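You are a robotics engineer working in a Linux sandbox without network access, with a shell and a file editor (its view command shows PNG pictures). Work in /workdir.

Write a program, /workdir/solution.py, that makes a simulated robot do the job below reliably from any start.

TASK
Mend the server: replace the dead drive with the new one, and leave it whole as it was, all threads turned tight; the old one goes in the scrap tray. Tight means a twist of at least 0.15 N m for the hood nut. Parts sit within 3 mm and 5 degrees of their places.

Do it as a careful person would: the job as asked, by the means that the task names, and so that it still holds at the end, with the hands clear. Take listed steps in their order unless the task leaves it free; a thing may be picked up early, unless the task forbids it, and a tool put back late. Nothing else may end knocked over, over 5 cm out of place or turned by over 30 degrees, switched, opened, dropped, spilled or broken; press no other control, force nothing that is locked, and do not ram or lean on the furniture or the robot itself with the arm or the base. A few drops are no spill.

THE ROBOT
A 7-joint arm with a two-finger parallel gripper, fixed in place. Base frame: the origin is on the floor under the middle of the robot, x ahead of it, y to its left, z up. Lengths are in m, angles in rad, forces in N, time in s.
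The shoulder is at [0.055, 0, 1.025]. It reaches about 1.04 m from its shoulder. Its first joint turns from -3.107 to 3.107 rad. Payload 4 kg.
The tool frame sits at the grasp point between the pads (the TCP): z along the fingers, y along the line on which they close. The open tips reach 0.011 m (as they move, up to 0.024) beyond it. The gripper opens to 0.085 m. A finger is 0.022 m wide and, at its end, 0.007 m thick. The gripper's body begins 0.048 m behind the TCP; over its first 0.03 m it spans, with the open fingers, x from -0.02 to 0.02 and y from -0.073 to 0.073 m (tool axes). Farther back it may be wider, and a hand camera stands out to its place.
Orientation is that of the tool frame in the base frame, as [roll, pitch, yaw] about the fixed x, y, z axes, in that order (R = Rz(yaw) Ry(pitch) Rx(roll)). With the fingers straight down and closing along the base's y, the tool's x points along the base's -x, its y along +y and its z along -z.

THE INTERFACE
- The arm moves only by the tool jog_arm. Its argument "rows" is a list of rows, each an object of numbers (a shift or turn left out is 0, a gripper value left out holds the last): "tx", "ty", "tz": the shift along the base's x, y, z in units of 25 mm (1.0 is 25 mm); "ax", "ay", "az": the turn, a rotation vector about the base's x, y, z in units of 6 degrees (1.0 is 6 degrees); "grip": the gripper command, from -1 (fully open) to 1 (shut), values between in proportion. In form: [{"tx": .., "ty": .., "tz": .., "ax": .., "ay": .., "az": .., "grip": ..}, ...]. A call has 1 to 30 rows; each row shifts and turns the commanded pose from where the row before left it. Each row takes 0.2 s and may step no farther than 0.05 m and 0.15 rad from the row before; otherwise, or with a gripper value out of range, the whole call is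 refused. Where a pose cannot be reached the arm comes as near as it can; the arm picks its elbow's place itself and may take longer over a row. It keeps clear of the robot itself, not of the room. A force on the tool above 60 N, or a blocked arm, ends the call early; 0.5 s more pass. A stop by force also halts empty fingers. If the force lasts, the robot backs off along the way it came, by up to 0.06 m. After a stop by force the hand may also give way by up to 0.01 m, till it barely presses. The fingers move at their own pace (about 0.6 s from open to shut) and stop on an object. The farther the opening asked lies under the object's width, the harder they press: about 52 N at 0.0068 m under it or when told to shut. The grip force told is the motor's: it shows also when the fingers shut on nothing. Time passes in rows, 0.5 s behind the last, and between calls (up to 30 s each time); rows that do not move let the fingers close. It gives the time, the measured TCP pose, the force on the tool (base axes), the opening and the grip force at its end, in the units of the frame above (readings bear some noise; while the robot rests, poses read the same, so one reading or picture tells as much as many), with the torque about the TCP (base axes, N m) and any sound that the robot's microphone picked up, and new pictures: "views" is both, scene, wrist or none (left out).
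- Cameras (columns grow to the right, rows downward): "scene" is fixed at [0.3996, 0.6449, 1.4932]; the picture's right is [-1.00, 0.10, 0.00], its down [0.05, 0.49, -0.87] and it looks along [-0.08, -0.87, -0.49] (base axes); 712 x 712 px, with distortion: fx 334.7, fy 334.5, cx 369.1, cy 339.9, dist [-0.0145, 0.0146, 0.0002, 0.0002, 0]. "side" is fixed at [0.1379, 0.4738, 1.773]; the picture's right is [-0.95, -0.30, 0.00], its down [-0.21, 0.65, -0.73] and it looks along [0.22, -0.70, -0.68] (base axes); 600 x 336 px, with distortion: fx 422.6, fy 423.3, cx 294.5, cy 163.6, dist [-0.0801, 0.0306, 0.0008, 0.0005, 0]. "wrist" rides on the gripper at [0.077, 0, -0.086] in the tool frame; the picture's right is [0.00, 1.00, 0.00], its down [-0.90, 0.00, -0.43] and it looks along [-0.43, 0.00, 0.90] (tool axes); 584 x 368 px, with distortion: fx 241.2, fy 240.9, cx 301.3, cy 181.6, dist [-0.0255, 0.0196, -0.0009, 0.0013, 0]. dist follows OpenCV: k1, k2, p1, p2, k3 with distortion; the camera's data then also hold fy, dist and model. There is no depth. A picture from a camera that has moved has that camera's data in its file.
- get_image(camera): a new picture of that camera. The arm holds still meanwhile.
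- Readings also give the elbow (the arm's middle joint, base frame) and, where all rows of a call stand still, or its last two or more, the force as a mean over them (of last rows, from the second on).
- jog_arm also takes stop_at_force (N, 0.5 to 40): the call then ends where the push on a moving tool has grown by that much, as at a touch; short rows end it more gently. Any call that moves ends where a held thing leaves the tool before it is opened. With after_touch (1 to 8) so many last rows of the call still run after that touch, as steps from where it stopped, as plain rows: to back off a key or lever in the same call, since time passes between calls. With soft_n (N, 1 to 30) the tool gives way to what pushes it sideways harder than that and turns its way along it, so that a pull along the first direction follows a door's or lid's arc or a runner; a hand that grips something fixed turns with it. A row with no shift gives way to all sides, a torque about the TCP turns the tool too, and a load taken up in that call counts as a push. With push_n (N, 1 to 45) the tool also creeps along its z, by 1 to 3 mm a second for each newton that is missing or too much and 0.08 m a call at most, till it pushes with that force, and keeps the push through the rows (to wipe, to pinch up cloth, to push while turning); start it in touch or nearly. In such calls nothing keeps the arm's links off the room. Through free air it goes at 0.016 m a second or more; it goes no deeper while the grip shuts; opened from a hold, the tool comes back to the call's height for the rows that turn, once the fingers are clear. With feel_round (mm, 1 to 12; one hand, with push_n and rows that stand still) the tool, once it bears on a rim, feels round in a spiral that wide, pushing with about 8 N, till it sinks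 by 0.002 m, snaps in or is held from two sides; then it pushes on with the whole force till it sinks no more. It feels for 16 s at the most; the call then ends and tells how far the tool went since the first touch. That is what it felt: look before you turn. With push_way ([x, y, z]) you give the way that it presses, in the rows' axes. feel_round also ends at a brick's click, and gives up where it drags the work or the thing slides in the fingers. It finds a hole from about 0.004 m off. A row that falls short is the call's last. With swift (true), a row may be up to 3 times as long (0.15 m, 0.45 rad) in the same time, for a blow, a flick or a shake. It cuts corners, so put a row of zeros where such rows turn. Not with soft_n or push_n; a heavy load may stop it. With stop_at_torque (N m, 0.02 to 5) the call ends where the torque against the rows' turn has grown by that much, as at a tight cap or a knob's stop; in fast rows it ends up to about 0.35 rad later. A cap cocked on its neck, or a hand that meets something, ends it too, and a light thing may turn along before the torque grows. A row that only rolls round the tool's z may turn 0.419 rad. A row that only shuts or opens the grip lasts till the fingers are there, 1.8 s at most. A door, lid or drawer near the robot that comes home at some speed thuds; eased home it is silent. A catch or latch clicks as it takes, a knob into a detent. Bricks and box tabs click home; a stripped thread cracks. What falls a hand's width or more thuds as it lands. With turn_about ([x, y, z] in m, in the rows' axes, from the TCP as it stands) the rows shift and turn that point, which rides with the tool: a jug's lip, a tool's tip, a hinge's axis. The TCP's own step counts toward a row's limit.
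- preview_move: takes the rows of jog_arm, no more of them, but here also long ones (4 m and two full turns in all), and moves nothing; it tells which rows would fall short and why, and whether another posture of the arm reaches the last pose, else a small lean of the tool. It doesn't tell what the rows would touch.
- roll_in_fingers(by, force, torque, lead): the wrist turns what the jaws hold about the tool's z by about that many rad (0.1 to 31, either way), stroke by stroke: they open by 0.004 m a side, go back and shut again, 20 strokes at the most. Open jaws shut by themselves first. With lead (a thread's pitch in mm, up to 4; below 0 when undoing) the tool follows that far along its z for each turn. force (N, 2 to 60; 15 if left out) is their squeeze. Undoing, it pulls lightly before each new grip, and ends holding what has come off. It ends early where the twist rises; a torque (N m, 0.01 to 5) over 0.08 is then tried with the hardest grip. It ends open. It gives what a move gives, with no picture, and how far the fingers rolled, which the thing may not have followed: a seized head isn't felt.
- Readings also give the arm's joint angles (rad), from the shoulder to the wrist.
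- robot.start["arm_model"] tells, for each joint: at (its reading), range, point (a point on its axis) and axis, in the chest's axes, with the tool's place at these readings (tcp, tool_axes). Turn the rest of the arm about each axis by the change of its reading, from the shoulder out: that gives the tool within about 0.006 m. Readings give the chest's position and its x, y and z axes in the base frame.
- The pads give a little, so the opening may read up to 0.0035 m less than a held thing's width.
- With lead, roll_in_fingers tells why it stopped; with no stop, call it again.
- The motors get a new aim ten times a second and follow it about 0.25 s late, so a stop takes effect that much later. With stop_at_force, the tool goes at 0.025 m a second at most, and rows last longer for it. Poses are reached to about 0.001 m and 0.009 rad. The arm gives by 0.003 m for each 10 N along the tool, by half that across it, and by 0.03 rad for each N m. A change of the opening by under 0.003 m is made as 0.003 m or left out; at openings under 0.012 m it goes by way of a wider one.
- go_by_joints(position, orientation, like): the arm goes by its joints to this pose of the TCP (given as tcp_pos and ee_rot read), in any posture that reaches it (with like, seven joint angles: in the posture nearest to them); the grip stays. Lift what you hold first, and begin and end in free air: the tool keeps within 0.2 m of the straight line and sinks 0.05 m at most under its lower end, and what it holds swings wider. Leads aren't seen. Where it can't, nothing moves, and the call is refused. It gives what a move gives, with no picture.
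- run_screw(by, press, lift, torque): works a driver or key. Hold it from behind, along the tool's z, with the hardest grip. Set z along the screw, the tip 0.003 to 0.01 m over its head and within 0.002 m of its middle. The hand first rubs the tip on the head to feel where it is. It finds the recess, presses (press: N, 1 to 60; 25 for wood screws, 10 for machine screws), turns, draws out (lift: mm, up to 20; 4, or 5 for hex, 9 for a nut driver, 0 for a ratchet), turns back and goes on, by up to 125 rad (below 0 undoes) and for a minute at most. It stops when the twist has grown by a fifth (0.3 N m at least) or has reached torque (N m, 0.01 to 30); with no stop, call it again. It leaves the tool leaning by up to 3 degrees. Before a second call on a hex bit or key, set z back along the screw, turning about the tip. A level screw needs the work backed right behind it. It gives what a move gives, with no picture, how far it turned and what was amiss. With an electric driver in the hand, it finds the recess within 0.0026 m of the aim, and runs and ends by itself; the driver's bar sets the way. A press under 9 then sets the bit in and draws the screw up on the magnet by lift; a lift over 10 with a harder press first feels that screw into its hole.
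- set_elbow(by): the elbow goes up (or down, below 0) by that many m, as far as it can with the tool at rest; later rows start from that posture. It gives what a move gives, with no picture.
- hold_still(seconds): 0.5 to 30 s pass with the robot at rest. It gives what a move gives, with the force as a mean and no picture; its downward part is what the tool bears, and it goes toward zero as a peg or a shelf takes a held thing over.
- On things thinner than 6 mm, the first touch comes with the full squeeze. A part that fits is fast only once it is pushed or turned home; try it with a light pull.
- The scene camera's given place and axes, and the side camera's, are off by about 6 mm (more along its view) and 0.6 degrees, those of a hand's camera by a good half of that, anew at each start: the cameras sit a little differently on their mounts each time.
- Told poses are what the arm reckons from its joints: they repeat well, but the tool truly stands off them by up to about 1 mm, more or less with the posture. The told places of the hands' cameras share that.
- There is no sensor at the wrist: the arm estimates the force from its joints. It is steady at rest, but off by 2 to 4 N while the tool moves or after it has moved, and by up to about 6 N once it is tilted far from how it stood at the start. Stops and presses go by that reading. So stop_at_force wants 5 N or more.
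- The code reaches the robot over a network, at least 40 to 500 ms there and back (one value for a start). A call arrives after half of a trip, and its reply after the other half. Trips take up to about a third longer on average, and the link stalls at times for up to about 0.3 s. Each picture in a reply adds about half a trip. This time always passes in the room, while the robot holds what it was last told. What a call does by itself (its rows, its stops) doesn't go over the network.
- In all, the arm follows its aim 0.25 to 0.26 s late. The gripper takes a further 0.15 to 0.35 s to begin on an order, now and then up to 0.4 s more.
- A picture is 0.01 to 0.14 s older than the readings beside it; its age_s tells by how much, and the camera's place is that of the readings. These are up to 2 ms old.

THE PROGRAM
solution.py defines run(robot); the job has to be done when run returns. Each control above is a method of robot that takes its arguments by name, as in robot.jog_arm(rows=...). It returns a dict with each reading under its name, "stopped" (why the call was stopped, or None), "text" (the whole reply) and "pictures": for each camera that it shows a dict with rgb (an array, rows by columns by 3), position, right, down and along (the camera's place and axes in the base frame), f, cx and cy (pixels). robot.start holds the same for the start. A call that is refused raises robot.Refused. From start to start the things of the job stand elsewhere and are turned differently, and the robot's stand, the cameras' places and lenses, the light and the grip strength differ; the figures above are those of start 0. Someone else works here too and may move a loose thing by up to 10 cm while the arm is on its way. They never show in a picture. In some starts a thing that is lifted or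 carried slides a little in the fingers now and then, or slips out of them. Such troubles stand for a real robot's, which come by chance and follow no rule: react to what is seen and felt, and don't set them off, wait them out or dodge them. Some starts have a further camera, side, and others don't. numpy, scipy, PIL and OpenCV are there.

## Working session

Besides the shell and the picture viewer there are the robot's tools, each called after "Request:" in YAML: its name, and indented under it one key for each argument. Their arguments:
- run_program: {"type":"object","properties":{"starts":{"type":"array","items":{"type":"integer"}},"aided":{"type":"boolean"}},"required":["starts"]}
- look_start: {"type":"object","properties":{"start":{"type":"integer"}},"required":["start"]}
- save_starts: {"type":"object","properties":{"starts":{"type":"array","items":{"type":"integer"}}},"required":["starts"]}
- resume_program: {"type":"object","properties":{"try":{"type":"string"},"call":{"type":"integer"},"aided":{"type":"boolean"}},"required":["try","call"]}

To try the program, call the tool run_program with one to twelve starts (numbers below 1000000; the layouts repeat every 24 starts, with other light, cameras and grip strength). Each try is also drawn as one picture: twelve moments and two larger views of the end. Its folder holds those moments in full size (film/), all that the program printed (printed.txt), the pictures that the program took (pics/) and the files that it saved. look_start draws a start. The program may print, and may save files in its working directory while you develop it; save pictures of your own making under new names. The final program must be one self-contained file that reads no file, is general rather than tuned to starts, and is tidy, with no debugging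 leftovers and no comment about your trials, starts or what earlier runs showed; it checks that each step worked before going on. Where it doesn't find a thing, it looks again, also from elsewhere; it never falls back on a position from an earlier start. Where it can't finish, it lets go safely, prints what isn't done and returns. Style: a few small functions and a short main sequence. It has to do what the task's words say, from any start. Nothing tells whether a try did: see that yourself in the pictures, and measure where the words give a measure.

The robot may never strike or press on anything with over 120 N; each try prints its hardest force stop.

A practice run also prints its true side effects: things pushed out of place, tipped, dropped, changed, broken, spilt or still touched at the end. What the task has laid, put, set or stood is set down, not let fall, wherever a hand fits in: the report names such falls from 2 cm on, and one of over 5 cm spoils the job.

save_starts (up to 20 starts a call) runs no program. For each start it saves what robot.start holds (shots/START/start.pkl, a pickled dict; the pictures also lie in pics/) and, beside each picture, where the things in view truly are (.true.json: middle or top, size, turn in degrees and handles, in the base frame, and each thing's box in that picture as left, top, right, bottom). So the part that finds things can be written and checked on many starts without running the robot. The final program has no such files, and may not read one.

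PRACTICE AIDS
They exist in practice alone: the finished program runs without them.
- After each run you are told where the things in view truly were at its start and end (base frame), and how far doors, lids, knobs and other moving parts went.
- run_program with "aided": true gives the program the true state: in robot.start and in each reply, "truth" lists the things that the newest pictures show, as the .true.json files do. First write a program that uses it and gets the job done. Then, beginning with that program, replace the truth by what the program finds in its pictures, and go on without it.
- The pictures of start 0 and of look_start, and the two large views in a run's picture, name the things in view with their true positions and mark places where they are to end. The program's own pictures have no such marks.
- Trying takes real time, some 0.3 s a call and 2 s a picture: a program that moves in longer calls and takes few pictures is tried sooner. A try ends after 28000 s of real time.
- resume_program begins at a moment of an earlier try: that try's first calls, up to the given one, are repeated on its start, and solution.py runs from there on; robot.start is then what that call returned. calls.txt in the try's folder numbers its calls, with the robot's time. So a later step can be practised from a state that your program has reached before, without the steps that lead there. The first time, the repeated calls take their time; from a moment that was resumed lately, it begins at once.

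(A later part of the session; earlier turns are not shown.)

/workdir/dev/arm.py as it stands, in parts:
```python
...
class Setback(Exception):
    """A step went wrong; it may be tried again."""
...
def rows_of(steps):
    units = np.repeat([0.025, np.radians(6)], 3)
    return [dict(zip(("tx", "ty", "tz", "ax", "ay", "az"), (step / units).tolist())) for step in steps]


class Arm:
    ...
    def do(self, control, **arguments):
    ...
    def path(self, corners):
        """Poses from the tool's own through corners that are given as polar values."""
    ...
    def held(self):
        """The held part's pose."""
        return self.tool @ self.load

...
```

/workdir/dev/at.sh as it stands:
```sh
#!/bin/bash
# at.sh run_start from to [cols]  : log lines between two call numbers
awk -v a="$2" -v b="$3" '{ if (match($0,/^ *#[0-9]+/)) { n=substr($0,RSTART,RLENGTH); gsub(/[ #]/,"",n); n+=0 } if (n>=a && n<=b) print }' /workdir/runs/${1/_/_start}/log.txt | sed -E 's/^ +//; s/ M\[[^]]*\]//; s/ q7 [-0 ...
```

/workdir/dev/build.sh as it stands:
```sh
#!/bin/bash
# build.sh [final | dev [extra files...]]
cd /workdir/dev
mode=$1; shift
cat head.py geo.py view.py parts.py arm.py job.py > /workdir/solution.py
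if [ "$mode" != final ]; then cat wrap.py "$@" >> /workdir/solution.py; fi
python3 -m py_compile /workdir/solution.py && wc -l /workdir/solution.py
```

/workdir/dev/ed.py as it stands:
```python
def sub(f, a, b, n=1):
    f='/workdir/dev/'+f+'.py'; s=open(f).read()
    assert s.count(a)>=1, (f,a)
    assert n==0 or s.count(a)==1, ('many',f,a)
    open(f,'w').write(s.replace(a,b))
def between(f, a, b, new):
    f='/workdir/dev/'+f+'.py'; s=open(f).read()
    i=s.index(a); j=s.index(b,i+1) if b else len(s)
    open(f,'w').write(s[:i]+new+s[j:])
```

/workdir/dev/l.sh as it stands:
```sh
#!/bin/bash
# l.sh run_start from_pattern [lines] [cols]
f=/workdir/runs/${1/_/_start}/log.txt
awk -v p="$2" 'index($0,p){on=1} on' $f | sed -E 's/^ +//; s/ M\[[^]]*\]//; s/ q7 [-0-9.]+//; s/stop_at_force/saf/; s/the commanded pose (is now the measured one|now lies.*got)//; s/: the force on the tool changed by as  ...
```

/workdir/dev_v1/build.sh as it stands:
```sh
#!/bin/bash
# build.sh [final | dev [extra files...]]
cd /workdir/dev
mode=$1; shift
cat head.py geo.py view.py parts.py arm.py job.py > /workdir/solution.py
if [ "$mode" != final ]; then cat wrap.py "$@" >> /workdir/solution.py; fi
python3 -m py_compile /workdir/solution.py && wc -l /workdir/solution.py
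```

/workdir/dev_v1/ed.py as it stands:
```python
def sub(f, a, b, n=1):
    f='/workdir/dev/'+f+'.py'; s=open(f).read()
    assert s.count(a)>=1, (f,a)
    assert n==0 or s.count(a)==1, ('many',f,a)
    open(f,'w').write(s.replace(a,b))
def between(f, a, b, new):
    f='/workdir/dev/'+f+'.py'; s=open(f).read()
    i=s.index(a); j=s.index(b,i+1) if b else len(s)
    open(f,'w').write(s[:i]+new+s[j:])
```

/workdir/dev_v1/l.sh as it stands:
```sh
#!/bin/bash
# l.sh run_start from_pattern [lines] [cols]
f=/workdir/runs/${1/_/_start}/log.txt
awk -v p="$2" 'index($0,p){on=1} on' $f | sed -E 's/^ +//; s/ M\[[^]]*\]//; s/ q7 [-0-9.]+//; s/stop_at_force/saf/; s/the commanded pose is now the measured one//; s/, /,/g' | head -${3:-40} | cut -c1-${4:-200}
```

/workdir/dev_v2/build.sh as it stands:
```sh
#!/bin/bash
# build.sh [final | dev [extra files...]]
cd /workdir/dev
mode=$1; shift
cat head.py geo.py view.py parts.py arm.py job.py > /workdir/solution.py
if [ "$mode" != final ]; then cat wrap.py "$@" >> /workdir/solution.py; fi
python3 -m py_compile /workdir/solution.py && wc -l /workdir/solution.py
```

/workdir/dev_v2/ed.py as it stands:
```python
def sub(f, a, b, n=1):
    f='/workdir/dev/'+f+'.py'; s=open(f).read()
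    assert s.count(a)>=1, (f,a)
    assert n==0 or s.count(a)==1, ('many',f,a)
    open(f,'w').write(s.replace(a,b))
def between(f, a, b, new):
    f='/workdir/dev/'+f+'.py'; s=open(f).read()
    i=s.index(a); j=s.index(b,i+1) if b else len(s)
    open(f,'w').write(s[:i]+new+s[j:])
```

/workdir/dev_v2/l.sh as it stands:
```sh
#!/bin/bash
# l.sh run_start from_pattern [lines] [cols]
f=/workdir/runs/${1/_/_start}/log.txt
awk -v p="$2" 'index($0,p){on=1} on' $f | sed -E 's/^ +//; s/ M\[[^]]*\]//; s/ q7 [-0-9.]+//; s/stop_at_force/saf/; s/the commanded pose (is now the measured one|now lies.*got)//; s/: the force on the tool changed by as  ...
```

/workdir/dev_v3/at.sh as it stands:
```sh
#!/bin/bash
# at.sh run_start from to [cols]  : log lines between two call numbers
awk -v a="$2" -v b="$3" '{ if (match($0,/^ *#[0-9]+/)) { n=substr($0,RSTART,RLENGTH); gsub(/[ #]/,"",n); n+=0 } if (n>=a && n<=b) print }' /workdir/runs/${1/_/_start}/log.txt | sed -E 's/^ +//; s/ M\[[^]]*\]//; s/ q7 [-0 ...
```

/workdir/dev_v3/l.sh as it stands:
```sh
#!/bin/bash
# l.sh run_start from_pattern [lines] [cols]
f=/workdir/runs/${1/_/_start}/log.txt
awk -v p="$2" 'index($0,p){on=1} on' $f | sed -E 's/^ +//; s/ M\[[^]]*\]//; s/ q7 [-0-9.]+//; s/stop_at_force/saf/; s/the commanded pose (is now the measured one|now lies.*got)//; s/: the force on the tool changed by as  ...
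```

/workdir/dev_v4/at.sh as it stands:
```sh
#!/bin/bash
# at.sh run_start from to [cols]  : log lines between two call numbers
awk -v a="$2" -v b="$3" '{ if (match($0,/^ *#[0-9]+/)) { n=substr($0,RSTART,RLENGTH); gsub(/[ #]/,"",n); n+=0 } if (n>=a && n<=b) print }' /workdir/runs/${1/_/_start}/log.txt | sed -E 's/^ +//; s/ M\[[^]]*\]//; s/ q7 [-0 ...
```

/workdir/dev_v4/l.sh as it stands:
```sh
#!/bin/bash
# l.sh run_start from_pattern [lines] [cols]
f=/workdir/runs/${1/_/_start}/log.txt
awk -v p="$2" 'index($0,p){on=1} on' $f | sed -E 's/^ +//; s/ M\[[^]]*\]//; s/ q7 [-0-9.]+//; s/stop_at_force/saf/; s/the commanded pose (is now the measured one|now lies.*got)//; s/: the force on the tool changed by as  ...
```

```bash
cd /workdir; for s in 48 50 52 54; do echo == $s; grep -h "< lower\|feel_round" runs/044_start$s/log.txt | tail -4 | sed -E 's/^ +//; s/ M\[[^]]*\]//; s/ q7 [-0-9.]+//; s/; the commanded pose is now the measured one//' | cut -c1-330; done; dev/l.sh 044_52 "> set_on_thread" 40 260 | grep -v "^>\|^<" | head -30
```

```text
== 48
< lower -0.0002
#218 t782 jog_arm x3 push_n=8 feel_round=4 p[0.4934, -0.435, 0.903] F[2.6, 0.1, -1.3] gap 0.0215 gf 38.9 the tool went since the first touch: [-0.0006, 0.0004, -0.0001] | stopped in row 3: it sank and bears again, or is held from two sides
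< lower -0.0002
#285 t1061 jog_arm x3 push_n=8 feel_round=4 p[0.3893, -0.5088, 0.9038] F[2.8, -1.0, -1.0] gap 0.022 gf 39.1 the tool went since the first touch: [0.0, 0.001, 0.0003] | stopped in row 3: it sank and bears again, or is held from two sides
== 50
< lower -0.0004
#257 t882 jog_arm x3 push_n=8 feel_round=4 p[0.5043, -0.4403, 0.9022] F[0.4, -0.7, 6.8] gap 0.0212 gf 37.1 the tool went since the first touch: [-0.0002, 0.0002, -0.0005]
< lower -0.0002
#331 t1202 jog_arm x3 push_n=8 feel_round=4 p[0.4127, -0.529, 0.9022] F[-3.2, -2.8, 9.7] gap 0.0212 gf 36.7 the tool went since the first touch: [0.0, 0.0006, -0.0006]
== 52
< lower -0.0003
#213 t754 jog_arm x3 push_n=8 feel_round=4 p[0.2635, -0.6043, 0.902] F[-0.5, 1.4, 9.7] gap 0.0212 gf 39.0 the tool went since the first touch: [0.0013, 0.0007, -0.0005]
< lower 0.0006
#282 t1034 jog_arm x3 push_n=8 feel_round=4 p[0.1369, -0.6266, 0.9015] F[-2.1, 6.3, 10.1] gap 0.0212 gf 38.7 the tool went since the first touch: [0.0, 0.0017, -0.0045]
== 54
< lower -0.0002
#217 t799 jog_arm x3 push_n=8 feel_round=4 p[0.372, -0.4484, 0.9024] F[0.2, -4.5, 0.6] gap 0.0213 gf 36.3 the tool went since the first touch: [-0.0004, 0.0005, -0.0001] | stopped in row 3: it sank and bears again, or is held from two sides
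< lower -0.0001
#286 t1103 jog_arm x3 push_n=8 feel_round=4 p[0.2829, -0.5404, 0.9029] F[-1.8, -0.8, 1.2] gap 0.0213 gf 36.2 the tool went since the first touch: [0.0002, 0.0, -0.0001] | stopped in row 3: it sank and bears again, or is held from two sides
#210 t731 jog_arm x1  p[0.2617,-0.6057,0.9332] F[-1.7,0.9,0.0] gap 0.0212 gf 38.7 
TRUTH hood nut1 [0.262,-0.605,0.914] y-125.0 t1
#211 t732 jog_arm x1  p[0.2634,-0.6047,0.9332] F[-1.7,0.2,0.2] gap 0.0212 gf 38.8 
TRUTH hood nut1 [0.263,-0.604,0.914] y-125.0 t1
#212 t736 jog_arm x22 saf=6 p[0.2625,-0.605,0.9027] F[0.4,-2.5,3.9] gap 0.0212 gf 38.5 stopped in row 19; 
TRUTH hood nut1 [0.262,-0.605,0.883] y-125.0 t0
#213 t754 jog_arm x3 push_n=8 feel_round=4 p[0.2635,-0.6043,0.902] F[-0.5,1.4,9.7] gap 0.0212 gf 39.0 the tool went since the first touch: [0.0013,0.0007,-0.0005]
TRUTH server case [0.201,-0.617,0.811] y-169.0 t0; server hood [0.201,-0.617,0.856] y-169.0 t0; hood nut1 [0.264,-0.604,0.883] y-127.0 t0
#214 t754 jog_arm x1  p[0.2635,-0.6045,0.902] F[0.5,-0.8,9.4] gap 0.0212 gf 38.6 
#215 t803 roll_in_fingers by=12.0 lead=0.8 force=15 torque=0.25 p[0.2639,-0.6047,0.9012] F[0.1,-0.5,-0.1] gap 0.0324 gf 0.1 fingers rolled: 12.008 | strokes: 5
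TRUTH hood nut1 [0.264,-0.604,0.882] y-94.0 t0
#216 t804 jog_arm x1  p[0.2627,-0.6046,0.8973] F[0.6,0.1,0.6] gap 0.0324 gf 0.0 
#217 t871 roll_in_fingers by=12.0 lead=0.8 force=15 torque=0.25 p[0.264,-0.6047,0.8961] F[0.0,-1.3,0.6] gap 0.0324 gf 0.0 fingers rolled: 11.746 | strokes: 6
TRUTH server hood [0.2,-0.617,0.856] y-170.0 t0; hood nut1 [0.264,-0.604,0.88] y-86.0 t0
#218 t872 jog_arm x1  p[0.2636,-0.6047,0.8975] F[0.3,-1.0,-0.9] gap 0.0324 gf 0.1 
#219 t929 roll_in_fingers by=12.0 lead=0.8 force=15 torque=0.25 p[0.2645,-0.6048,0.8966] F[0.5,-0.8,0.4] gap 0.0324 gf 0.1 fingers rolled: 12.008 | strokes: 5
TRUTH hood nut1 [0.264,-0.604,0.879] y-55.0 t0
#220 t930 jog_arm x1  p[0.2632,-0.6046,0.8985] F[0.8,0.1,0.5] gap 0.0324 gf 0.1 
#221 t944 roll_in_fingers by=12.0 lead=0.8 force=15 torque=0.25 p[0.2635,-0.6044,0.898] F[0.1,-0.8,1.0] gap 0.0331 gf 0.1 fingers rolled: 1.169 | strokes: 3 | stopped: the twist at the wrist rose to the torque asked for
TRUTH hood nut1 [0.264,-0.604,0.878] y-135.0 t0
#222 t945 jog_arm grip=0.12  p[0.2635,-0.6044,0.898] F[0.0,-0.7,0.9] gap 0.0376 gf 0.0 
#224 t952 jog_arm x30  p[0.2635,-0.6046,0.9329] F[1.0,-0.4,1.3] gap 0.0376 gf 0.1 
#225 t953 jog_arm x3  p[0.2635,-0.6045,0.9328] F[1.4,-0.7,0.7] gap 0.0372 gf 0.0 
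#226 get_image camera=wrist 
best (<0.2004,-0.6164,0.7403 y-169.5 t0.000>,0.9394)
#227 t954 jog_arm x1  p[0.2639,-0.6044,0.9329] F[1.3,-1.4,0.2] gap 0.0372 gf 0.0 
#228 get_image camera=wrist 
best (<0.2000,-0.6163,0.7403 y-169.5 t0.000>,0.9697)
#229 t955 jog_arm x1  p[0.2637,-0.6045,0.9328] F[1.3,-1.6,0.1] gap 0.0372 gf 0.0 
#230 get_image camera=wrist 
```

```bash
cd /workdir && dev/at.sh 044_52 258 290 250 | grep -v "^best\|^> \(go\|lift\)" | cut -c1-220
```

```text
#258 t982 x7  p[0.0459,-0.4923,0.9577] F[-0.2,-1.6,-0.1] gap 0.0848 gf 0.1 
#259 get_image 
#261 t984 x1  p[0.0464,-0.4926,0.9574] F[-0.2,-1.5,-0.1] gap 0.0848 gf 0.0 
#262 get_image 
< find <0.0452,-0.5352,0.7403 y0.0 t0.000>
< nut_on_bench <0.0452,-0.5352,0.7403 y0.0 t0.000>
< find_nut <0.0452,-0.5352,0.7403 y0.0 t0.000>
> fetch nut <0.0452,-0.5352,0.7403 y0.0 t0.000>
> try_best ((11.9840,<0.0052,0.0000,-0.0141 y180.0 t0.150>,0.0214),(11.6848,<0.0083,0.0000,-0.0149 y180.0 t0.299>,0.0214),(11.3856,<0.0110,0.0000,-0.0151 y180.0 t0.449>,0.0214)) _ _
> take nut <0.0452,-0.5352,0.7403 y0.0 t0.000> <0.0000,-0.0000,0.0253 y-90.0 t0.000> 0.0214
#263 t989 grip=0.12  p[0.0471,-0.4925,0.9575] F[0.1,-1.8,0.4] gap 0.0372 gf 0.0 
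> line_up nut <0.0452,-0.5352,0.7403 y0.0 t0.000> <0.0000,-0.0000,0.0253 y-90.0 t0.000> 0.0350
#265 t991 x5  p[0.0452,-0.5348,0.9284] F[-0.9,-0.7,0.3] gap 0.0372 gf 0.1 
#266 t996 x26 saf=12 p[0.0454,-0.5356,0.7997] F[0.5,0.0,0.7] gap 0.0372 gf 0.1 
#267 get_image 
#268 t997 x1  p[0.045,-0.5342,0.8] F[0.3,-0.5,0.4] gap 0.0376 gf 0.0 
< line_up <0.0452,-0.5349,0.7403 y-0.0 t0.000>
#269 t1000 x12 saf=8 p[0.0447,-0.5347,0.7653] F[-0.4,0.2,2.7] gap 0.0372 gf 0.1 
#270 t1002 grip=1.00  p[0.0446,-0.5347,0.7652] F[-0.3,0.3,2.8] gap 0.0212 gf 38.8 
TRUTH hood nut2 [0.045,-0.535,0.747] y-77.0 t0
#271 t1003 hold_still seconds=0.5 p[0.0446,-0.5347,0.7652] F[-0.2,0.1,2.6] gap 0.0212 gf 38.6 
< try_best (0,<0.0000,-0.0000,0.0253 y-90.0 t0.000>,0.0214)
#272 t1004 x5 saf=15 p[0.0455,-0.5347,0.7855] F[-1.1,-1.1,-0.8] gap 0.0212 gf 38.9 
TRUTH hood nut2 [0.045,-0.535,0.767] y-77.0 t0
> over_stud 0.0640
> line_up server <0.1998,-0.6164,0.7403 y-169.6 t0.000> <0.0640,0.0000,0.1575 y90.0 t0.000> 0.0350
#274 t1009 x18  p[0.1372,-0.6282,0.9332] F[-0.1,-0.3,0.3] gap 0.0212 gf 38.8 
TRUTH hood nut2 [0.137,-0.629,0.914] y-67.0 t0
#275 get_image 
#276 t1010 x1  p[0.137,-0.6281,0.9334] F[-0.1,-0.2,0.4] gap 0.0212 gf 39.0 
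TRUTH hood nut2 [0.137,-0.629,0.915] y-67.0 t0
< line_up <0.1999,-0.6165,0.7403 y-169.5 t0.000>
< over_stud <0.1370,-0.6282,0.8978 y-79.5 t0.000>
> set_on_thread <0.1370,-0.6282,0.8773 y10.6 t0.000>
#278 t1010 x1  p[0.1371,-0.6281,0.9323] F[0.0,-0.2,1.0] gap 0.0212 gf 38.3 
TRUTH hood nut2 [0.137,-0.629,0.913] y-67.0 t0
> lower <0.1370,-0.6282,0.8773 y10.6 t0.000> 0.0300
#279 t1011 x1  p[0.1372,-0.6279,0.932] F[-0.1,-0.5,0.2] gap 0.0212 gf 39.0 
TRUTH hood nut2 [0.137,-0.629,0.913] y-67.0 t1
#280 t1015 x22 saf=6 p[0.1376,-0.6286,0.9057] F[-1.1,-2.6,0.8] gap 0.0212 gf 38.7 stopped in row 18; 
TRUTH hood nut2 [0.138,-0.629,0.887] y-67.0 t0
#281 t1017 x8 saf=6 p[0.1377,-0.6281,0.9028] F[0.1,-0.5,-0.9] gap 0.0212 gf 39.1 stopped in row 4; 
TRUTH server hood [0.2,-0.616,0.856] y-170.0 t0; hood nut1 [0.264,-0.604,0.878] y-136.0 t0; hood nut2 [0.138,-0.629,0.884] y-67.0 t0
< lower 0.0006
#282 t1034 x3 push_n=8 feel_round=4 p[0.1369,-0.6266,0.9015] F[-2.1,6.3,10.1] gap 0.0212 gf 38.7 the tool went since the first touch: [0.0,0.0017,-0.0045]
TRUTH server case [0.2,-0.616,0.811] y-170.0 t0; server hood [0.199,-0.616,0.856] y-170.0 t0; hood nut1 [0.263,-0.604,0.878] y-136.0 t0; hood nut2 [0.137,-0.627,0.883] y-66.0 t0
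#283 t1035 x1  p[0.1369,-0.6266,0.9014] F[-2.1,6.2,10.3] gap 0.0212 gf 38.5 
#284 t1083 roll_in_fingers by=12.0 lead=0.8 force=15 torque=0.25 p[0.1375,-0.6275,0.8996] F[-1.1,0.6,0.6] gap 0.032 gf 0.1 fingers rolled: 12.008 | strokes: 5
TRUTH hood nut2 [0.137,-0.627,0.882] y-33.0 t0
#285 t1083 x1  p[0.137,-0.627,0.8975] F[-0.2,-0.4,1.0] gap 0.032 gf 0.1 
#286 t1154 roll_in_fingers by=12.0 lead=0.8 force=15 torque=0.25 p[0.1374,-0.6274,0.896] F[-1.5,-1.0,-0.5] gap 0.0324 gf 0.0 fingers rolled: 12.008 | strokes: 7
TRUTH hood nut2 [0.137,-0.627,0.88] y-41.0 t0
#287 t1155 x1  p[0.1364,-0.6268,0.8974] F[-0.9,-0.4,-1.4] gap 0.0324 gf 0.0 
#288 t1212 roll_in_fingers by=12.0 lead=0.8 force=15 torque=0.25 p[0.1369,-0.6275,0.8968] F[-1.3,-1.2,0.0] gap 0.0324 gf 0.1 fingers rolled: 12.008 | strokes: 5
TRUTH hood nut1 [0.263,-0.605,0.878] y-136.0 t0; hood nut2 [0.137,-0.627,0.879] y-8.0 t0
#289 t1213 x1  p[0.1376,-0.6266,0.8977] F[-1.1,-0.7,1.2] gap 0.0324 gf 0.1 
#290 t1227 roll_in_fingers by=12.0 lead=0.8 force=15 torque=0.25 p[0.1372,-0.6276,0.8974] F[-0.3,-0.6,1.0] gap 0.0331 gf 0.2 fingers rolled: 1.169 | strokes: 3 | stopped: the twist at the wrist rose to the torque asked f
TRUTH hood nut1 [0.263,-0.604,0.878] y-136.0 t0; hood nut2 [0.137,-0.627,0.878] y-79.0 t0
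> over_stud 0.0640
```

```bash
cd /workdir && cat > /tmp/e.py <<'EOF'
import sys; sys.path.insert(0,'/workdir/dev')
from ed import *
between('job','        stopped = arm.do("jog_arm", rows=rows_of(np.zeros','    def put_nut_on','''        if landed > 0.0012:
            stopped = arm.do("jog_arm", rows=rows_of(np.zeros((3, 6))), push_n=8, feel_round=4)
            arm.aim = arm.tool
            if "sank" not in stopped and arm.held[2, 3] - thread[2, 3] > max(landed - 0.002, 0.0012):
                raise Setback("the nut doesn't go on its stud")

''')
EOF
python3 /tmp/e.py && dev/build.sh dev && python3 dev/lint.py
```

```text
1859 /workdir/solution.py
undefined set()
unused set()
attr? set()
long [] 1663
```

Request:
run_program:
  starts: [85,86,87,88,89,90,91,92,93,94,95,96]
  aided: true

```text
start 85: the program ran to its end; ended at 1655 s after 590 calls; force stops 0; side effects: none; picture: runs/045_start85/film.png
truly, at the start (base frame, m): server case middle [0.09, -0.632, 0.811], turned -168.0 degrees; server hood middle [0.09, -0.632, 0.856], turned -168.0 degrees; new drive middle [-0.15, -0.55, 0.801], turned 180.0 degrees; hood nut middle [0.153, -0.619, 0.878], turned -168.0 degrees; hood nut middle [0.028, -0.646, 0.878], turned -168.0 degrees; scrap tray top [0.3, -0.56, 0.744], turned 180.0 degrees; spare drive tray middle [-0.15, -0.55, 0.752], turned 180.0 degrees
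truly, at the end (base frame, m): server case middle [0.09, -0.632, 0.811], turned -168.0 degrees; server hood middle [0.089, -0.632, 0.856], turned -168.0 degrees; new drive middle [0.078, -0.635, 0.81], turned -168.0 degrees; hood nut middle [0.027, -0.646, 0.878], turned -30.0 degrees; hood nut middle [0.152, -0.619, 0.878], turned -79.0 degrees; dead drive middle [0.301, -0.549, 0.751], turned 88.0 degrees; scrap tray top [0.3, -0.56, 0.744], turned 180.0 degrees; server leaflet middle [0.107, -0.853, 0.873], turned -174.0 degrees; scrap tray middle [0.3, -0.56, 0.757], turned 180.0 degrees; spare drive tray middle [-0.15, -0.55, 0.752], turned -180.0 degrees
#382 seat: the hood slipped out of the fingers
The server is mended.

start 86: the program ran to its end; ended at 3212 s after 1022 calls; force stops 0; side effects: none; picture: runs/045_start86/film.png
truly, at the start (base frame, m): server case middle [0.421, 0.535, 0.811], turned 0.0 degrees; server hood middle [0.421, 0.535, 0.856], turned 0.0 degrees; new drive middle [0.631, 0.556, 0.801], turned 0.0 degrees; hood nut middle [0.357, 0.535, 0.878], turned 0.0 degrees; hood nut middle [0.485, 0.535, 0.878], turned 0.0 degrees; scrap tray top [0.181, 0.564, 0.744], turned 0.0 degrees; scrap tray middle [0.181, 0.564, 0.757], turned 0.0 degrees
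truly, at the end (base frame, m): server case middle [0.421, 0.517, 0.811], turned 0.0 degrees; server hood middle [0.421, 0.517, 0.856], turned -1.0 degrees; new drive middle [0.433, 0.517, 0.81], turned 0.0 degrees; hood nut middle [0.368, 0.37, 0.746], turned -46.0 degrees; hood nut middle [0.357, 0.516, 0.878], turned -138.0 degrees; dead drive middle [0.18, 0.553, 0.751], turned -91.0 degrees; scrap tray top [0.181, 0.565, 0.744], turned 0.0 degrees; scrap tray middle [0.181, 0.565, 0.757], turned 0.0 degrees; spare drive tray middle [0.629, 0.553, 0.752], turned 0.0 degrees
#193 try_best: the nut slipped out of the fingers
#369 put_down: the place for the new drive is taken
#378 put_down: the place for the new drive is taken
#387 put_down: the place for the new drive is taken
#396 put_down: the place for the new drive is taken
#524 seat: the hood slipped out of the fingers
#699 line_up: the nut slipped out of the fingers
#776 put_nut_on: the nut doesn't get tight, as if it were upside down
#835 try_best: the nut slipped out of the fingers
#916 put_nut_on: the nut doesn't get tight, as if it were upside down
#975 try_best: the nut slipped out of the fingers
#1021 line_up: the nut slipped out of the fingers
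Could not screw the second nut tight: the nut slipped out of the fingers. Not done: screw the second nut tight, put the server back in its place.

start 87: the program ran to its end; ended at 2613 s after 920 calls; force stops 0; side effects: none; picture: runs/045_start87/film.png
truly, at the start (base frame, m): server case middle [0.405, -0.576, 0.811], turned -139.0 degrees; server hood middle [0.405, -0.576, 0.856], turned -139.0 degrees; new drive middle [0.177, -0.672, 0.801], turned -135.0 degrees; hood nut middle [0.453, -0.534, 0.878], turned -139.0 degrees; hood nut middle [0.356, -0.618, 0.878], turned -139.0 degrees; scrap tray top [0.502, -0.361, 0.744], turned -135.0 degrees; spare drive tray middle [0.177, -0.672, 0.752], turned -135.0 degrees
truly, at the end (base frame, m): server case middle [0.382, -0.561, 0.811], turned -139.0 degrees; server hood middle [0.382, -0.561, 0.856], turned -139.0 degrees; new drive middle [0.373, -0.569, 0.81], turned -139.0 degrees; hood nut middle [0.431, -0.519, 0.878], turned 84.0 degrees; hood nut middle [0.268, -0.56, 0.746], turned -79.0 degrees; dead drive middle [0.504, -0.36, 0.751], turned 122.0 degrees; scrap tray top [0.502, -0.361, 0.744], turned -135.0 degrees; spare drive tray middle [0.176, -0.672, 0.752], turned -135.0 degrees; scrap tray middle [0.502, -0.361, 0.757], turned -135.0 degrees; server leaflet middle [0.545, -0.685, 0.873], turned -136.0 degrees
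#471 line_up: the nut slipped out of the fingers
#610 try_best: the nut slipped out of the fingers
#662 line_up: the nut is no longer where it was seen
#724 lower: the nut slipped out of the fingers
#769 try_best: the nut slipped out of the fingers
#857 put_nut_on: the nut doesn't get tight, as if it were upside down
#918 take: the fingers missed the nut
Could not screw the second nut tight: the fingers missed the nut. Not done: screw the second nut tight, put the server back in its place.

start 88: the program ran to its end; ended at 1666 s after 587 calls; force stops 0; side effects: none; picture: runs/045_start88/film.png
truly, at the start (base frame, m): server case middle [0.433, -0.554, 0.811], turned -129.0 degrees; server hood middle [0.433, -0.554, 0.856], turned -129.0 degrees; new drive middle [0.259, -0.661, 0.801], turned -135.0 degrees; hood nut middle [0.473, -0.504, 0.878], turned -129.0 degrees; hood nut middle [0.393, -0.604, 0.878], turned -129.0 degrees; scrap tray top [0.584, -0.35, 0.744], turned -135.0 degrees
truly, at the end (base frame, m): server case middle [0.431, -0.555, 0.811], turned -129.0 degrees; server hood middle [0.432, -0.554, 0.856], turned -129.0 degrees; new drive middle [0.424, -0.564, 0.81], turned -129.0 degrees; hood nut middle [0.391, -0.604, 0.878], turned 26.0 degrees; hood nut middle [0.471, -0.505, 0.878], turned 27.0 degrees; dead drive middle [0.579, -0.342, 0.751], turned 131.0 degrees; scrap tray top [0.584, -0.35, 0.744], turned -135.0 degrees; spare drive tray middle [0.259, -0.661, 0.752], turned -135.0 degrees; server leaflet middle [0.603, -0.739, 0.873], turned -124.0 degrees; scrap tray middle [0.584, -0.35, 0.757], turned -135.0 degrees
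The server is mended.

start 89: the program ran to its end; ended at 1654 s after 567 calls; force stops 0; side effects: none; picture: runs/045_start89/film.png
truly, at the start (base frame, m): server case middle [0.214, -0.568, 0.811], turned 153.0 degrees; server hood middle [0.214, -0.568, 0.856], turned 153.0 degrees; new drive middle [0.0, -0.5, 0.801], turned 180.0 degrees; hood nut middle [0.271, -0.596, 0.878], turned 153.0 degrees; hood nut middle [0.157, -0.539, 0.878], turned 153.0 degrees; scrap tray top [0.45, -0.51, 0.744], turned 180.0 degrees
truly, at the end (base frame, m): server case middle [0.214, -0.568, 0.811], turned 154.0 degrees; server hood middle [0.214, -0.568, 0.856], turned 153.0 degrees; new drive middle [0.203, -0.562, 0.81], turned 154.0 degrees; hood nut middle [0.272, -0.596, 0.878], turned 131.0 degrees; hood nut middle [0.157, -0.539, 0.878], turned 128.0 degrees; dead drive middle [0.452, -0.499, 0.751], turned -94.0 degrees; scrap tray top [0.45, -0.51, 0.744], turned 180.0 degrees; spare drive tray middle [0.0, -0.499, 0.752], turned 180.0 degrees; server leaflet middle [0.187, -0.814, 0.873], turned 175.0 degrees; scrap tray middle [0.45, -0.51, 0.757], turned 180.0 degrees
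#195 lift: the hood slipped out of the fingers
The server is mended.

start 90: the program ran to its end; ended at 1628 s after 575 calls; force stops 0; side effects: none; picture: runs/045_start90/film.png
truly, at the start (base frame, m): server case middle [0.201, -0.573, 0.811], turned 162.0 degrees; server hood middle [0.201, -0.573, 0.856], turned 162.0 degrees; new drive middle [0.0, -0.5, 0.801], turned 180.0 degrees; hood nut middle [0.262, -0.593, 0.878], turned 162.0 degrees; hood nut middle [0.14, -0.554, 0.878], turned 162.0 degrees; scrap tray top [0.45, -0.51, 0.744], turned 180.0 degrees; spare drive tray middle [0.0, -0.5, 0.752], turned 180.0 degrees
truly, at the end (base frame, m): server case middle [0.201, -0.573, 0.811], turned 162.0 degrees; server hood middle [0.201, -0.572, 0.856], turned 162.0 degrees; new drive middle [0.19, -0.57, 0.81], turned 162.0 degrees; hood nut middle [0.262, -0.593, 0.878], turned 135.0 degrees; hood nut middle [0.14, -0.554, 0.879], turned 3.0 degrees; dead drive middle [0.451, -0.499, 0.751], turned -93.0 degrees; scrap tray top [0.45, -0.51, 0.744], turned -180.0 degrees; spare drive tray middle [0.0, -0.5, 0.752], turned -180.0 degrees; server leaflet middle [0.231, -0.804, 0.873], turned 173.0 degrees; scrap tray middle [0.45, -0.51, 0.757], turned -180.0 degrees
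#503 line_up: the nut is no longer where it was seen
The server is mended.

start 91: the program ran to its end; ended at 1659 s after 537 calls; force stops 0; side effects: none; picture: runs/045_start91/film.png
truly, at the start (base frame, m): server case middle [0.233, -0.558, 0.811], turned -178.0 degrees; server hood middle [0.233, -0.558, 0.856], turned -178.0 degrees; new drive middle [0.0, -0.5, 0.801], turned 180.0 degrees; hood nut middle [0.297, -0.555, 0.878], turned -178.0 degrees; hood nut middle [0.169, -0.56, 0.878], turned -178.0 degrees; scrap tray top [0.45, -0.51, 0.744], turned 180.0 degrees
truly, at the end (base frame, m): server case middle [0.233, -0.558, 0.811], turned -178.0 degrees; server hood middle [0.233, -0.557, 0.856], turned -178.0 degrees; new drive middle [0.221, -0.558, 0.81], turned -178.0 degrees; hood nut middle [0.297, -0.555, 0.878], turned -158.0 degrees; hood nut middle [0.169, -0.56, 0.878], turned 127.0 degrees; dead drive middle [0.451, -0.503, 0.751], turned -93.0 degrees; scrap tray top [0.45, -0.51, 0.744], turned 180.0 degrees; server leaflet middle [0.138, -0.784, 0.873], turned 180.0 degrees; spare drive tray middle [0.0, -0.5, 0.752], turned 180.0 degrees; scrap tray middle [0.45, -0.51, 0.757], turned 180.0 degrees
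The server is mended.

start 92: the program ran to its end; ended at 1615 s after 535 calls; force stops 0; side effects: none; picture: runs/045_start92/film.png
truly, at the start (base frame, m): server case middle [0.186, -0.554, 0.811], turned -168.0 degrees; server hood middle [0.186, -0.554, 0.856], turned -168.0 degrees; new drive middle [0.0, -0.5, 0.801], turned 180.0 degrees; hood nut middle [0.249, -0.54, 0.878], turned -168.0 degrees; hood nut middle [0.124, -0.568, 0.878], turned -168.0 degrees; scrap tray top [0.45, -0.51, 0.744], turned 180.0 degrees
truly, at the end (base frame, m): server case middle [0.186, -0.554, 0.811], turned -168.0 degrees; server hood middle [0.186, -0.554, 0.856], turned -168.0 degrees; new drive middle [0.175, -0.556, 0.81], turned -168.0 degrees; hood nut middle [0.249, -0.54, 0.878], turned 7.0 degrees; hood nut middle [0.124, -0.568, 0.878], turned 31.0 degrees; dead drive middle [0.452, -0.499, 0.751], turned -94.0 degrees; scrap tray top [0.45, -0.51, 0.744], turned 180.0 degrees; spare drive tray middle [0.0, -0.5, 0.752], turned 180.0 degrees; server leaflet middle [0.311, -0.803, 0.873], turned -163.0 degrees; scrap tray middle [0.45, -0.51, 0.757], turned 180.0 degrees
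The server is mended.

start 93: the program ran to its end; ended at 1729 s after 661 calls; force stops 0; side effects: none; picture: runs/045_start93/film.png
truly, at the start (base frame, m): server case middle [0.568, -0.486, 0.811], turned -133.0 degrees; server hood middle [0.568, -0.486, 0.856], turned -133.0 degrees; new drive middle [0.354, -0.636, 0.801], turned -135.0 degrees; hood nut middle [0.612, -0.439, 0.878], turned -133.0 degrees; hood nut middle [0.524, -0.532, 0.878], turned -133.0 degrees; scrap tray top [0.679, -0.325, 0.744], turned -135.0 degrees
truly, at the end (base frame, m): server case middle [0.571, -0.488, 0.811], turned -133.0 degrees; server hood middle [0.572, -0.488, 0.856], turned -133.0 degrees; new drive middle [0.563, -0.496, 0.81], turned -133.0 degrees; hood nut middle [0.615, -0.441, 0.878], turned -130.0 degrees; hood nut middle [0.527, -0.535, 0.878], turned -135.0 degrees; dead drive middle [0.681, -0.329, 0.751], turned 148.0 degrees; scrap tray top [0.679, -0.325, 0.744], turned -135.0 degrees; scrap tray middle [0.679, -0.325, 0.757], turned -135.0 degrees; server leaflet middle [0.697, -0.675, 0.873], turned -148.0 degrees; spare drive tray middle [0.354, -0.636, 0.752], turned -135.0 degrees
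The server is mended.

start 94: the program ran to its end; ended at 1836 s after 670 calls; force stops 0; side effects: none; picture: runs/045_start94/film.png
truly, at the start (base frame, m): server case middle [0.499, -0.495, 0.811], turned -145.0 degrees; server hood middle [0.499, -0.495, 0.856], turned -145.0 degrees; new drive middle [0.325, -0.598, 0.801], turned -134.0 degrees; hood nut middle [0.551, -0.458, 0.878], turned -145.0 degrees; hood nut middle [0.447, -0.532, 0.878], turned -145.0 degrees; scrap tray top [0.646, -0.283, 0.744], turned -134.0 degrees
truly, at the end (base frame, m): server case middle [0.499, -0.498, 0.811], turned -145.0 degrees; server hood middle [0.5, -0.497, 0.856], turned -145.0 degrees; new drive middle [0.49, -0.505, 0.81], turned -145.0 degrees; hood nut middle [0.552, -0.462, 0.878], turned 54.0 degrees; hood nut middle [0.447, -0.535, 0.878], turned -171.0 degrees; dead drive middle [0.641, -0.276, 0.751], turned -49.0 degrees; scrap tray top [0.646, -0.283, 0.744], turned -134.0 degrees; spare drive tray middle [0.325, -0.598, 0.752], turned -134.0 degrees; server leaflet middle [0.607, -0.709, 0.873], turned -127.0 degrees; scrap tray middle [0.646, -0.283, 0.757], turned -134.0 degrees
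#111 bring_server_near: the server is still out of reach
#447 line_up: the hood is no longer where it was seen
The server is mended.

start 95: the program ran to its end; ended at 2155 s after 778 calls; force stops 0; side effects: none; picture: runs/045_start95/film.png
truly, at the start (base frame, m): server case middle [0.475, -0.555, 0.811], turned -137.0 degrees; server hood middle [0.475, -0.555, 0.856], turned -137.0 degrees; new drive middle [0.318, -0.601, 0.801], turned -135.0 degrees; hood nut middle [0.521, -0.511, 0.878], turned -137.0 degrees; hood nut middle [0.428, -0.599, 0.878], turned -137.0 degrees; scrap tray top [0.643, -0.29, 0.744], turned -135.0 degrees
truly, at the end (base frame, m): server case middle [0.475, -0.555, 0.811], turned -136.0 degrees; server hood middle [0.474, -0.556, 0.856], turned -136.0 degrees; new drive middle [0.466, -0.564, 0.81], turned -136.0 degrees; hood nut middle [0.429, -0.6, 0.878], turned -132.0 degrees; hood nut middle [0.52, -0.511, 0.878], turned -140.0 degrees; dead drive middle [0.637, -0.282, 0.751], turned 131.0 degrees; scrap tray top [0.643, -0.29, 0.744], turned -135.0 degrees; spare drive tray middle [0.318, -0.601, 0.752], turned -135.0 degrees; server leaflet middle [0.687, -0.667, 0.873], turned -149.0 degrees; scrap tray middle [0.643, -0.29, 0.757], turned -135.0 degrees
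#148 try_best: the nut slipped out of the fingers
#612 find: the nut is not to be seen
#633 line_up: the arm can't get to a place
#635 line_up: the arm can't get to a place
#637 line_up: the arm can't get to a place
The server is mended.

start 96: the program ran to its end; ended at 1590 s after 531 calls; force stops 0; side effects: none; picture: runs/045_start96/film.png
truly, at the start (base frame, m): server case middle [0.441, -0.472, 0.811], turned -144.0 degrees; server hood middle [0.441, -0.472, 0.856], turned -144.0 degrees; new drive middle [0.247, -0.601, 0.801], turned -135.0 degrees; hood nut middle [0.493, -0.435, 0.878], turned -144.0 degrees; hood nut middle [0.389, -0.51, 0.878], turned -144.0 degrees; scrap tray top [0.573, -0.29, 0.744], turned -135.0 degrees; scrap tray middle [0.573, -0.29, 0.757], turned -135.0 degrees
truly, at the end (base frame, m): server case middle [0.441, -0.472, 0.811], turned -144.0 degrees; server hood middle [0.443, -0.472, 0.856], turned -144.0 degrees; new drive middle [0.431, -0.479, 0.81], turned -144.0 degrees; hood nut middle [0.493, -0.435, 0.879], turned -126.0 degrees; hood nut middle [0.389, -0.51, 0.878], turned -122.0 degrees; dead drive middle [0.566, -0.282, 0.751], turned -48.0 degrees; scrap tray top [0.573, -0.29, 0.744], turned -135.0 degrees; scrap tray middle [0.573, -0.29, 0.757], turned -135.0 degrees; spare drive tray middle [0.247, -0.601, 0.752], turned -135.0 degrees; server leaflet middle [0.556, -0.704, 0.873], turned -120.0 degrees
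The server is mended.
```

```bash
cd /workdir; grep -n "^ *!\|> take nut\|< find_nut\|> put_nut_on\|> take_nut_off\|> park\|> unscrew\|left the tool\|feel_round" runs/045_start86/log.txt | sed -E 's/^([0-9]+): +/\1 /; s/ M\[[^]]*\]//; s/ q7 [-0-9.]+//' | cut -c1-190 | head -90
```

```text
131:> take_nut_off -0.0640
161 > unscrew <0.3569,0.5150,0.8981 y90.1 t0.000> <0.0000,0.0000,0.0000 y0.0 t0.000>
180 > park_nut -0.0640
183 > park <0.2931,0.3949,0.7406 y0.1 t0.000>
212:> take_nut_off 0.0640
244 > unscrew <0.4848,0.5153,0.8981 y90.1 t0.000> <0.0000,0.0000,0.0000 y0.0 t0.000>
262 > park_nut 0.0640
265 > park <0.5491,0.3954,0.7406 y0.1 t0.000>
277 #192 t742 jog_arm x27 stop_at_force=12 p[0.5496, 0.3945, 0.8961] F[-1.1, 0.8, 0.4] gap 0.0 gf 35.3 heard: thud | stopped in row 7: the held thing left the tool; the commanded pose is now
281 ! try_best the nut slipped out of the fingers
285:> take_nut_off 0.0640
353 > park <0.4209,0.5148,0.7406 y0.2 t0.000>
537 > park <0.6308,0.5545,0.7436 y0.1 t0.000>
559 ! put_down the place for the new drive is taken
566 > park <0.4849,0.3897,0.9018 y30.0 t0.006>
588 ! put_down the place for the new drive is taken
594 > park <0.4396,0.3850,0.9010 y0.1 t0.003>
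615 ! put_down the place for the new drive is taken
621 > park <0.4002,0.3851,0.9013 y0.1 t0.001>
642 ! put_down the place for the new drive is taken
834 #523 t1300 jog_arm x26  p[0.2548, 0.4415, 0.9751] F[-1.3, 1.3, 0.0] gap 0.0 gf 32.4 heard: thud | stopped in row 16: the held thing left the tool; the commanded pose is now the measured 
837 ! seat the hood slipped out of the fingers
937:> put_nut_on -0.0640
979 < find_nut <0.5497,0.3937,0.7406 y0.0 t0.000>
982 > take nut <0.5497,0.3937,0.7406 y0.0 t0.000> <-0.0000,0.0000,0.0253 y60.0 t0.000> 0.0214
1018 #640 t1477 jog_arm x3 push_n=8 feel_round=4 p[0.3567, 0.5155, 0.9032] F[-0.6, -1.2, 1.2] gap 0.022 gf 43.8 the tool went since the first touch: [-0.0003, -0.0005, -0.0041] | stopped in 
1045:> put_nut_on 0.0640
1088 < find_nut <0.3307,0.3937,0.7406 y0.0 t0.000>
1091 > take nut <0.3307,0.3937,0.7406 y0.0 t0.000> <0.0000,0.0000,0.0253 y-60.0 t0.000> 0.0214
1110 #698 t1752 jog_arm x30  p[0.3747, 0.4325, 0.929] F[-2.1, -0.8, -0.2] gap 0.0 gf 35.5 heard: thud | stopped in row 29: the held thing left the tool; the commanded pose is now the measure
1113 ! line_up the nut slipped out of the fingers
1117:> put_nut_on 0.0640
1160 < find_nut <0.4246,0.4006,0.7406 y0.0 t0.000>
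1163 > take nut <0.4246,0.4006,0.7406 y0.0 t0.000> <0.0000,-0.0000,0.0253 y-90.0 t0.000> 0.0214
1204 #755 t1856 jog_arm x3 push_n=8 feel_round=4 p[0.4839, 0.5176, 0.8987] F[-0.1, 1.6, 1.6] gap 0.022 gf 44.0 the tool went since the first touch: [-0.0019, 0.0031, -0.0101] | stopped in ro
1230 > unscrew <0.4839,0.5176,0.8981 y89.1 t0.000> <-0.0000,-0.0000,0.0126 y180.0 t0.000>
1239 ! put_nut_on the nut doesn't get tight, as if it were upside down
1244 > park <0.4859,0.5170,0.9132 y36.6 t0.003>
1273:> put_nut_on 0.0640
1316 < find_nut <0.4863,0.3984,0.7532 y180.0 t0.000>
1319 > take nut <0.4863,0.3984,0.7532 y180.0 t0.000> <0.0141,-0.0081,-0.0123 y150.0 t0.898> 0.0214
1338 > park <0.4863,0.3984,0.7532 y180.0 t0.000>
1345 #834 t2446 jog_arm x30  p[0.5237, 0.3808, 0.9328] F[-2.1, 1.5, 0.6] gap 0.0 gf 35.3 heard: thud | stopped in row 5: the held thing left the tool; the commanded pose is now the measured 
1348 ! try_best the nut slipped out of the fingers
1352:> put_nut_on 0.0640
1400 < find_nut <0.3053,0.4342,0.7406 y0.0 t0.000>
1403 > take nut <0.3053,0.4342,0.7406 y0.0 t0.000> <-0.0000,-0.0000,0.0253 y180.0 t0.000> 0.0214
1443 #895 t2547 jog_arm x3 push_n=8 feel_round=4 p[0.4851, 0.5166, 0.8992] F[-3.0, 1.4, 1.2] gap 0.022 gf 43.5 the tool went since the first touch: [-0.0001, 0.0013, -0.01] | stopped in row 
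1469 > unscrew <0.4851,0.5166,0.8981 y89.4 t0.000> <-0.0000,-0.0000,0.0126 y180.0 t0.000>
1480 ! put_nut_on the nut doesn't get tight, as if it were upside down
1485 > park <0.4843,0.5156,0.9129 y38.3 t0.001>
1515:> put_nut_on 0.0640
1559 < find_nut <0.4601,0.4000,0.7532 y180.0 t0.000>
1562 > take nut <0.4601,0.4000,0.7532 y180.0 t0.000> <0.0141,-0.0081,-0.0123 y150.0 t0.898> 0.0214
1581 > park <0.4601,0.4000,0.7532 y180.0 t0.000>
1586 #974 t3139 jog_arm x30  p[0.3982, 0.4015, 0.935] F[-1.0, 1.4, -0.7] gap 0.0 gf 35.7 heard: thud | stopped in row 23: the held thing left the tool; the commanded pose is now the measured
1589 ! try_best the nut slipped out of the fingers
1593:> put_nut_on 0.0640
1636 < find_nut <0.3710,0.3665,0.7406 y0.0 t0.000>
1639 > take nut <0.3710,0.3665,0.7406 y0.0 t0.000> <0.0000,0.0000,0.0253 y0.0 t0.000> 0.0214
1658 #1020 t3209 jog_arm x30  p[0.3734, 0.3693, 0.926] F[-1.2, -0.2, -0.9] gap 0.0 gf 34.5 heard: thud | stopped in row 12: the held thing left the tool; the commanded pose is now the measur
1662 ! line_up the nut slipped out of the fingers
```

```bash
cd /workdir && grep -n "^ *!\|> take nut\|< find_nut\|> put_nut_on\|> take_nut_off\|> unscrew\|left the tool\|feel_round" runs/045_start87/log.txt | sed -E 's/^([0-9]+): +/\1 /; s/ M\[[^]]*\]//; s/ q7 [-0-9.]+//' | cut -c1-190 | head -70
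```

```text
135:> take_nut_off -0.0640
165 > unscrew <0.4305,-0.5180,0.8978 y-48.7 t0.000> <0.0000,0.0000,0.0000 y0.0 t0.000>
215:> take_nut_off 0.0640
247 > unscrew <0.3339,-0.6021,0.8978 y-48.7 t0.000> <0.0000,0.0000,0.0000 y0.0 t0.000>
640:> put_nut_on -0.0640
682 < find_nut <0.2055,-0.5696,0.7403 y0.0 t0.000>
685 > take nut <0.2055,-0.5696,0.7403 y0.0 t0.000> <-0.0000,0.0000,0.0253 y60.0 t0.000> 0.0214
707 #470 t1216 jog_arm x30  p[0.2161, -0.5691, 0.9271] F[-2.3, -2.2, -0.6] gap 0.0 gf 40.1 heard: thud | stopped in row 16: the held thing left the tool; the commanded pose is now the measur
711 ! line_up the nut slipped out of the fingers
715:> put_nut_on -0.0640
770 < find_nut <0.3397,-0.3342,0.7403 y0.0 t0.000>
773 > take nut <0.3397,-0.3342,0.7403 y0.0 t0.000> <0.0000,0.0000,0.0253 y-60.0 t0.000> 0.0214
810 #537 t1336 jog_arm x3 push_n=8 feel_round=4 p[0.4308, -0.5186, 0.902] F[-2.6, 0.1, 0.9] gap 0.0216 gf 49.7 the tool went since the first touch: [-0.0001, 0.0001, -0.0044] | stopped in ro
838:> put_nut_on 0.0640
892 < find_nut <0.3154,-0.3795,0.7510 y75.4 t1.571>
895 > take nut <0.3154,-0.3795,0.7510 y75.4 t1.571> <-0.0133,-0.0000,0.0273 y180.0 t0.598> 0.0214
919 #609 t1627 jog_arm x30  p[0.3192, -0.3596, 0.9351] F[0.5, -1.8, -1.8] gap 0.0 gf 39.4 heard: thud | stopped in row 9: the held thing left the tool; the commanded pose is now the measured
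923 ! try_best the nut slipped out of the fingers
928:> put_nut_on 0.0640
982 < find_nut <0.6518,-0.2207,0.7403 y0.0 t0.000>
985 > take nut <0.6518,-0.2207,0.7403 y0.0 t0.000> <0.0000,0.0000,0.0253 y-30.0 t0.000> 0.0214
995 ! line_up the nut is no longer where it was seen
1000:> put_nut_on 0.0640
1048 < find_nut <0.6516,-0.2205,0.7403 y0.0 t0.000>
1051 > take nut <0.6516,-0.2205,0.7403 y0.0 t0.000> <-0.0000,0.0000,0.0253 y30.0 t0.000> 0.0214
1091 ! lower the nut slipped out of the fingers
1102:> put_nut_on 0.0640
1137 < find_nut <0.2968,-0.5732,0.8830 y48.7 t1.571>
1140 > take nut <0.2968,-0.5732,0.8830 y48.7 t1.571> <-0.0130,0.0075,0.0264 y150.0 t0.748> 0.0214
1165 #768 t1896 jog_arm x18  p[0.235, -0.4809, 0.9294] F[0.4, -2.3, 0.4] gap 0.0 gf 40.1 heard: thud | stopped in row 17: the held thing left the tool; the commanded pose is now the measured
1169 ! try_best the nut slipped out of the fingers
1173:> put_nut_on 0.0640
1228 < find_nut <0.3500,-0.3497,0.7403 y0.0 t0.000>
1231 > take nut <0.3500,-0.3497,0.7403 y0.0 t0.000> <-0.0000,-0.0000,0.0253 y180.0 t0.000> 0.0214
1296 > unscrew <0.3345,-0.6028,0.8978 y-48.8 t0.000> <-0.0000,-0.0000,0.0126 y180.0 t0.000>
1305 ! put_nut_on the nut doesn't get tight, as if it were upside down
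1337:> put_nut_on 0.0640
1386 < find_nut <0.2552,-0.5249,0.7529 y180.0 t0.000>
1389 > take nut <0.2552,-0.5249,0.7529 y180.0 t0.000> <0.0000,0.0163,-0.0123 y-90.0 t0.898> 0.0214
1403 ! take the fingers missed the nut
```

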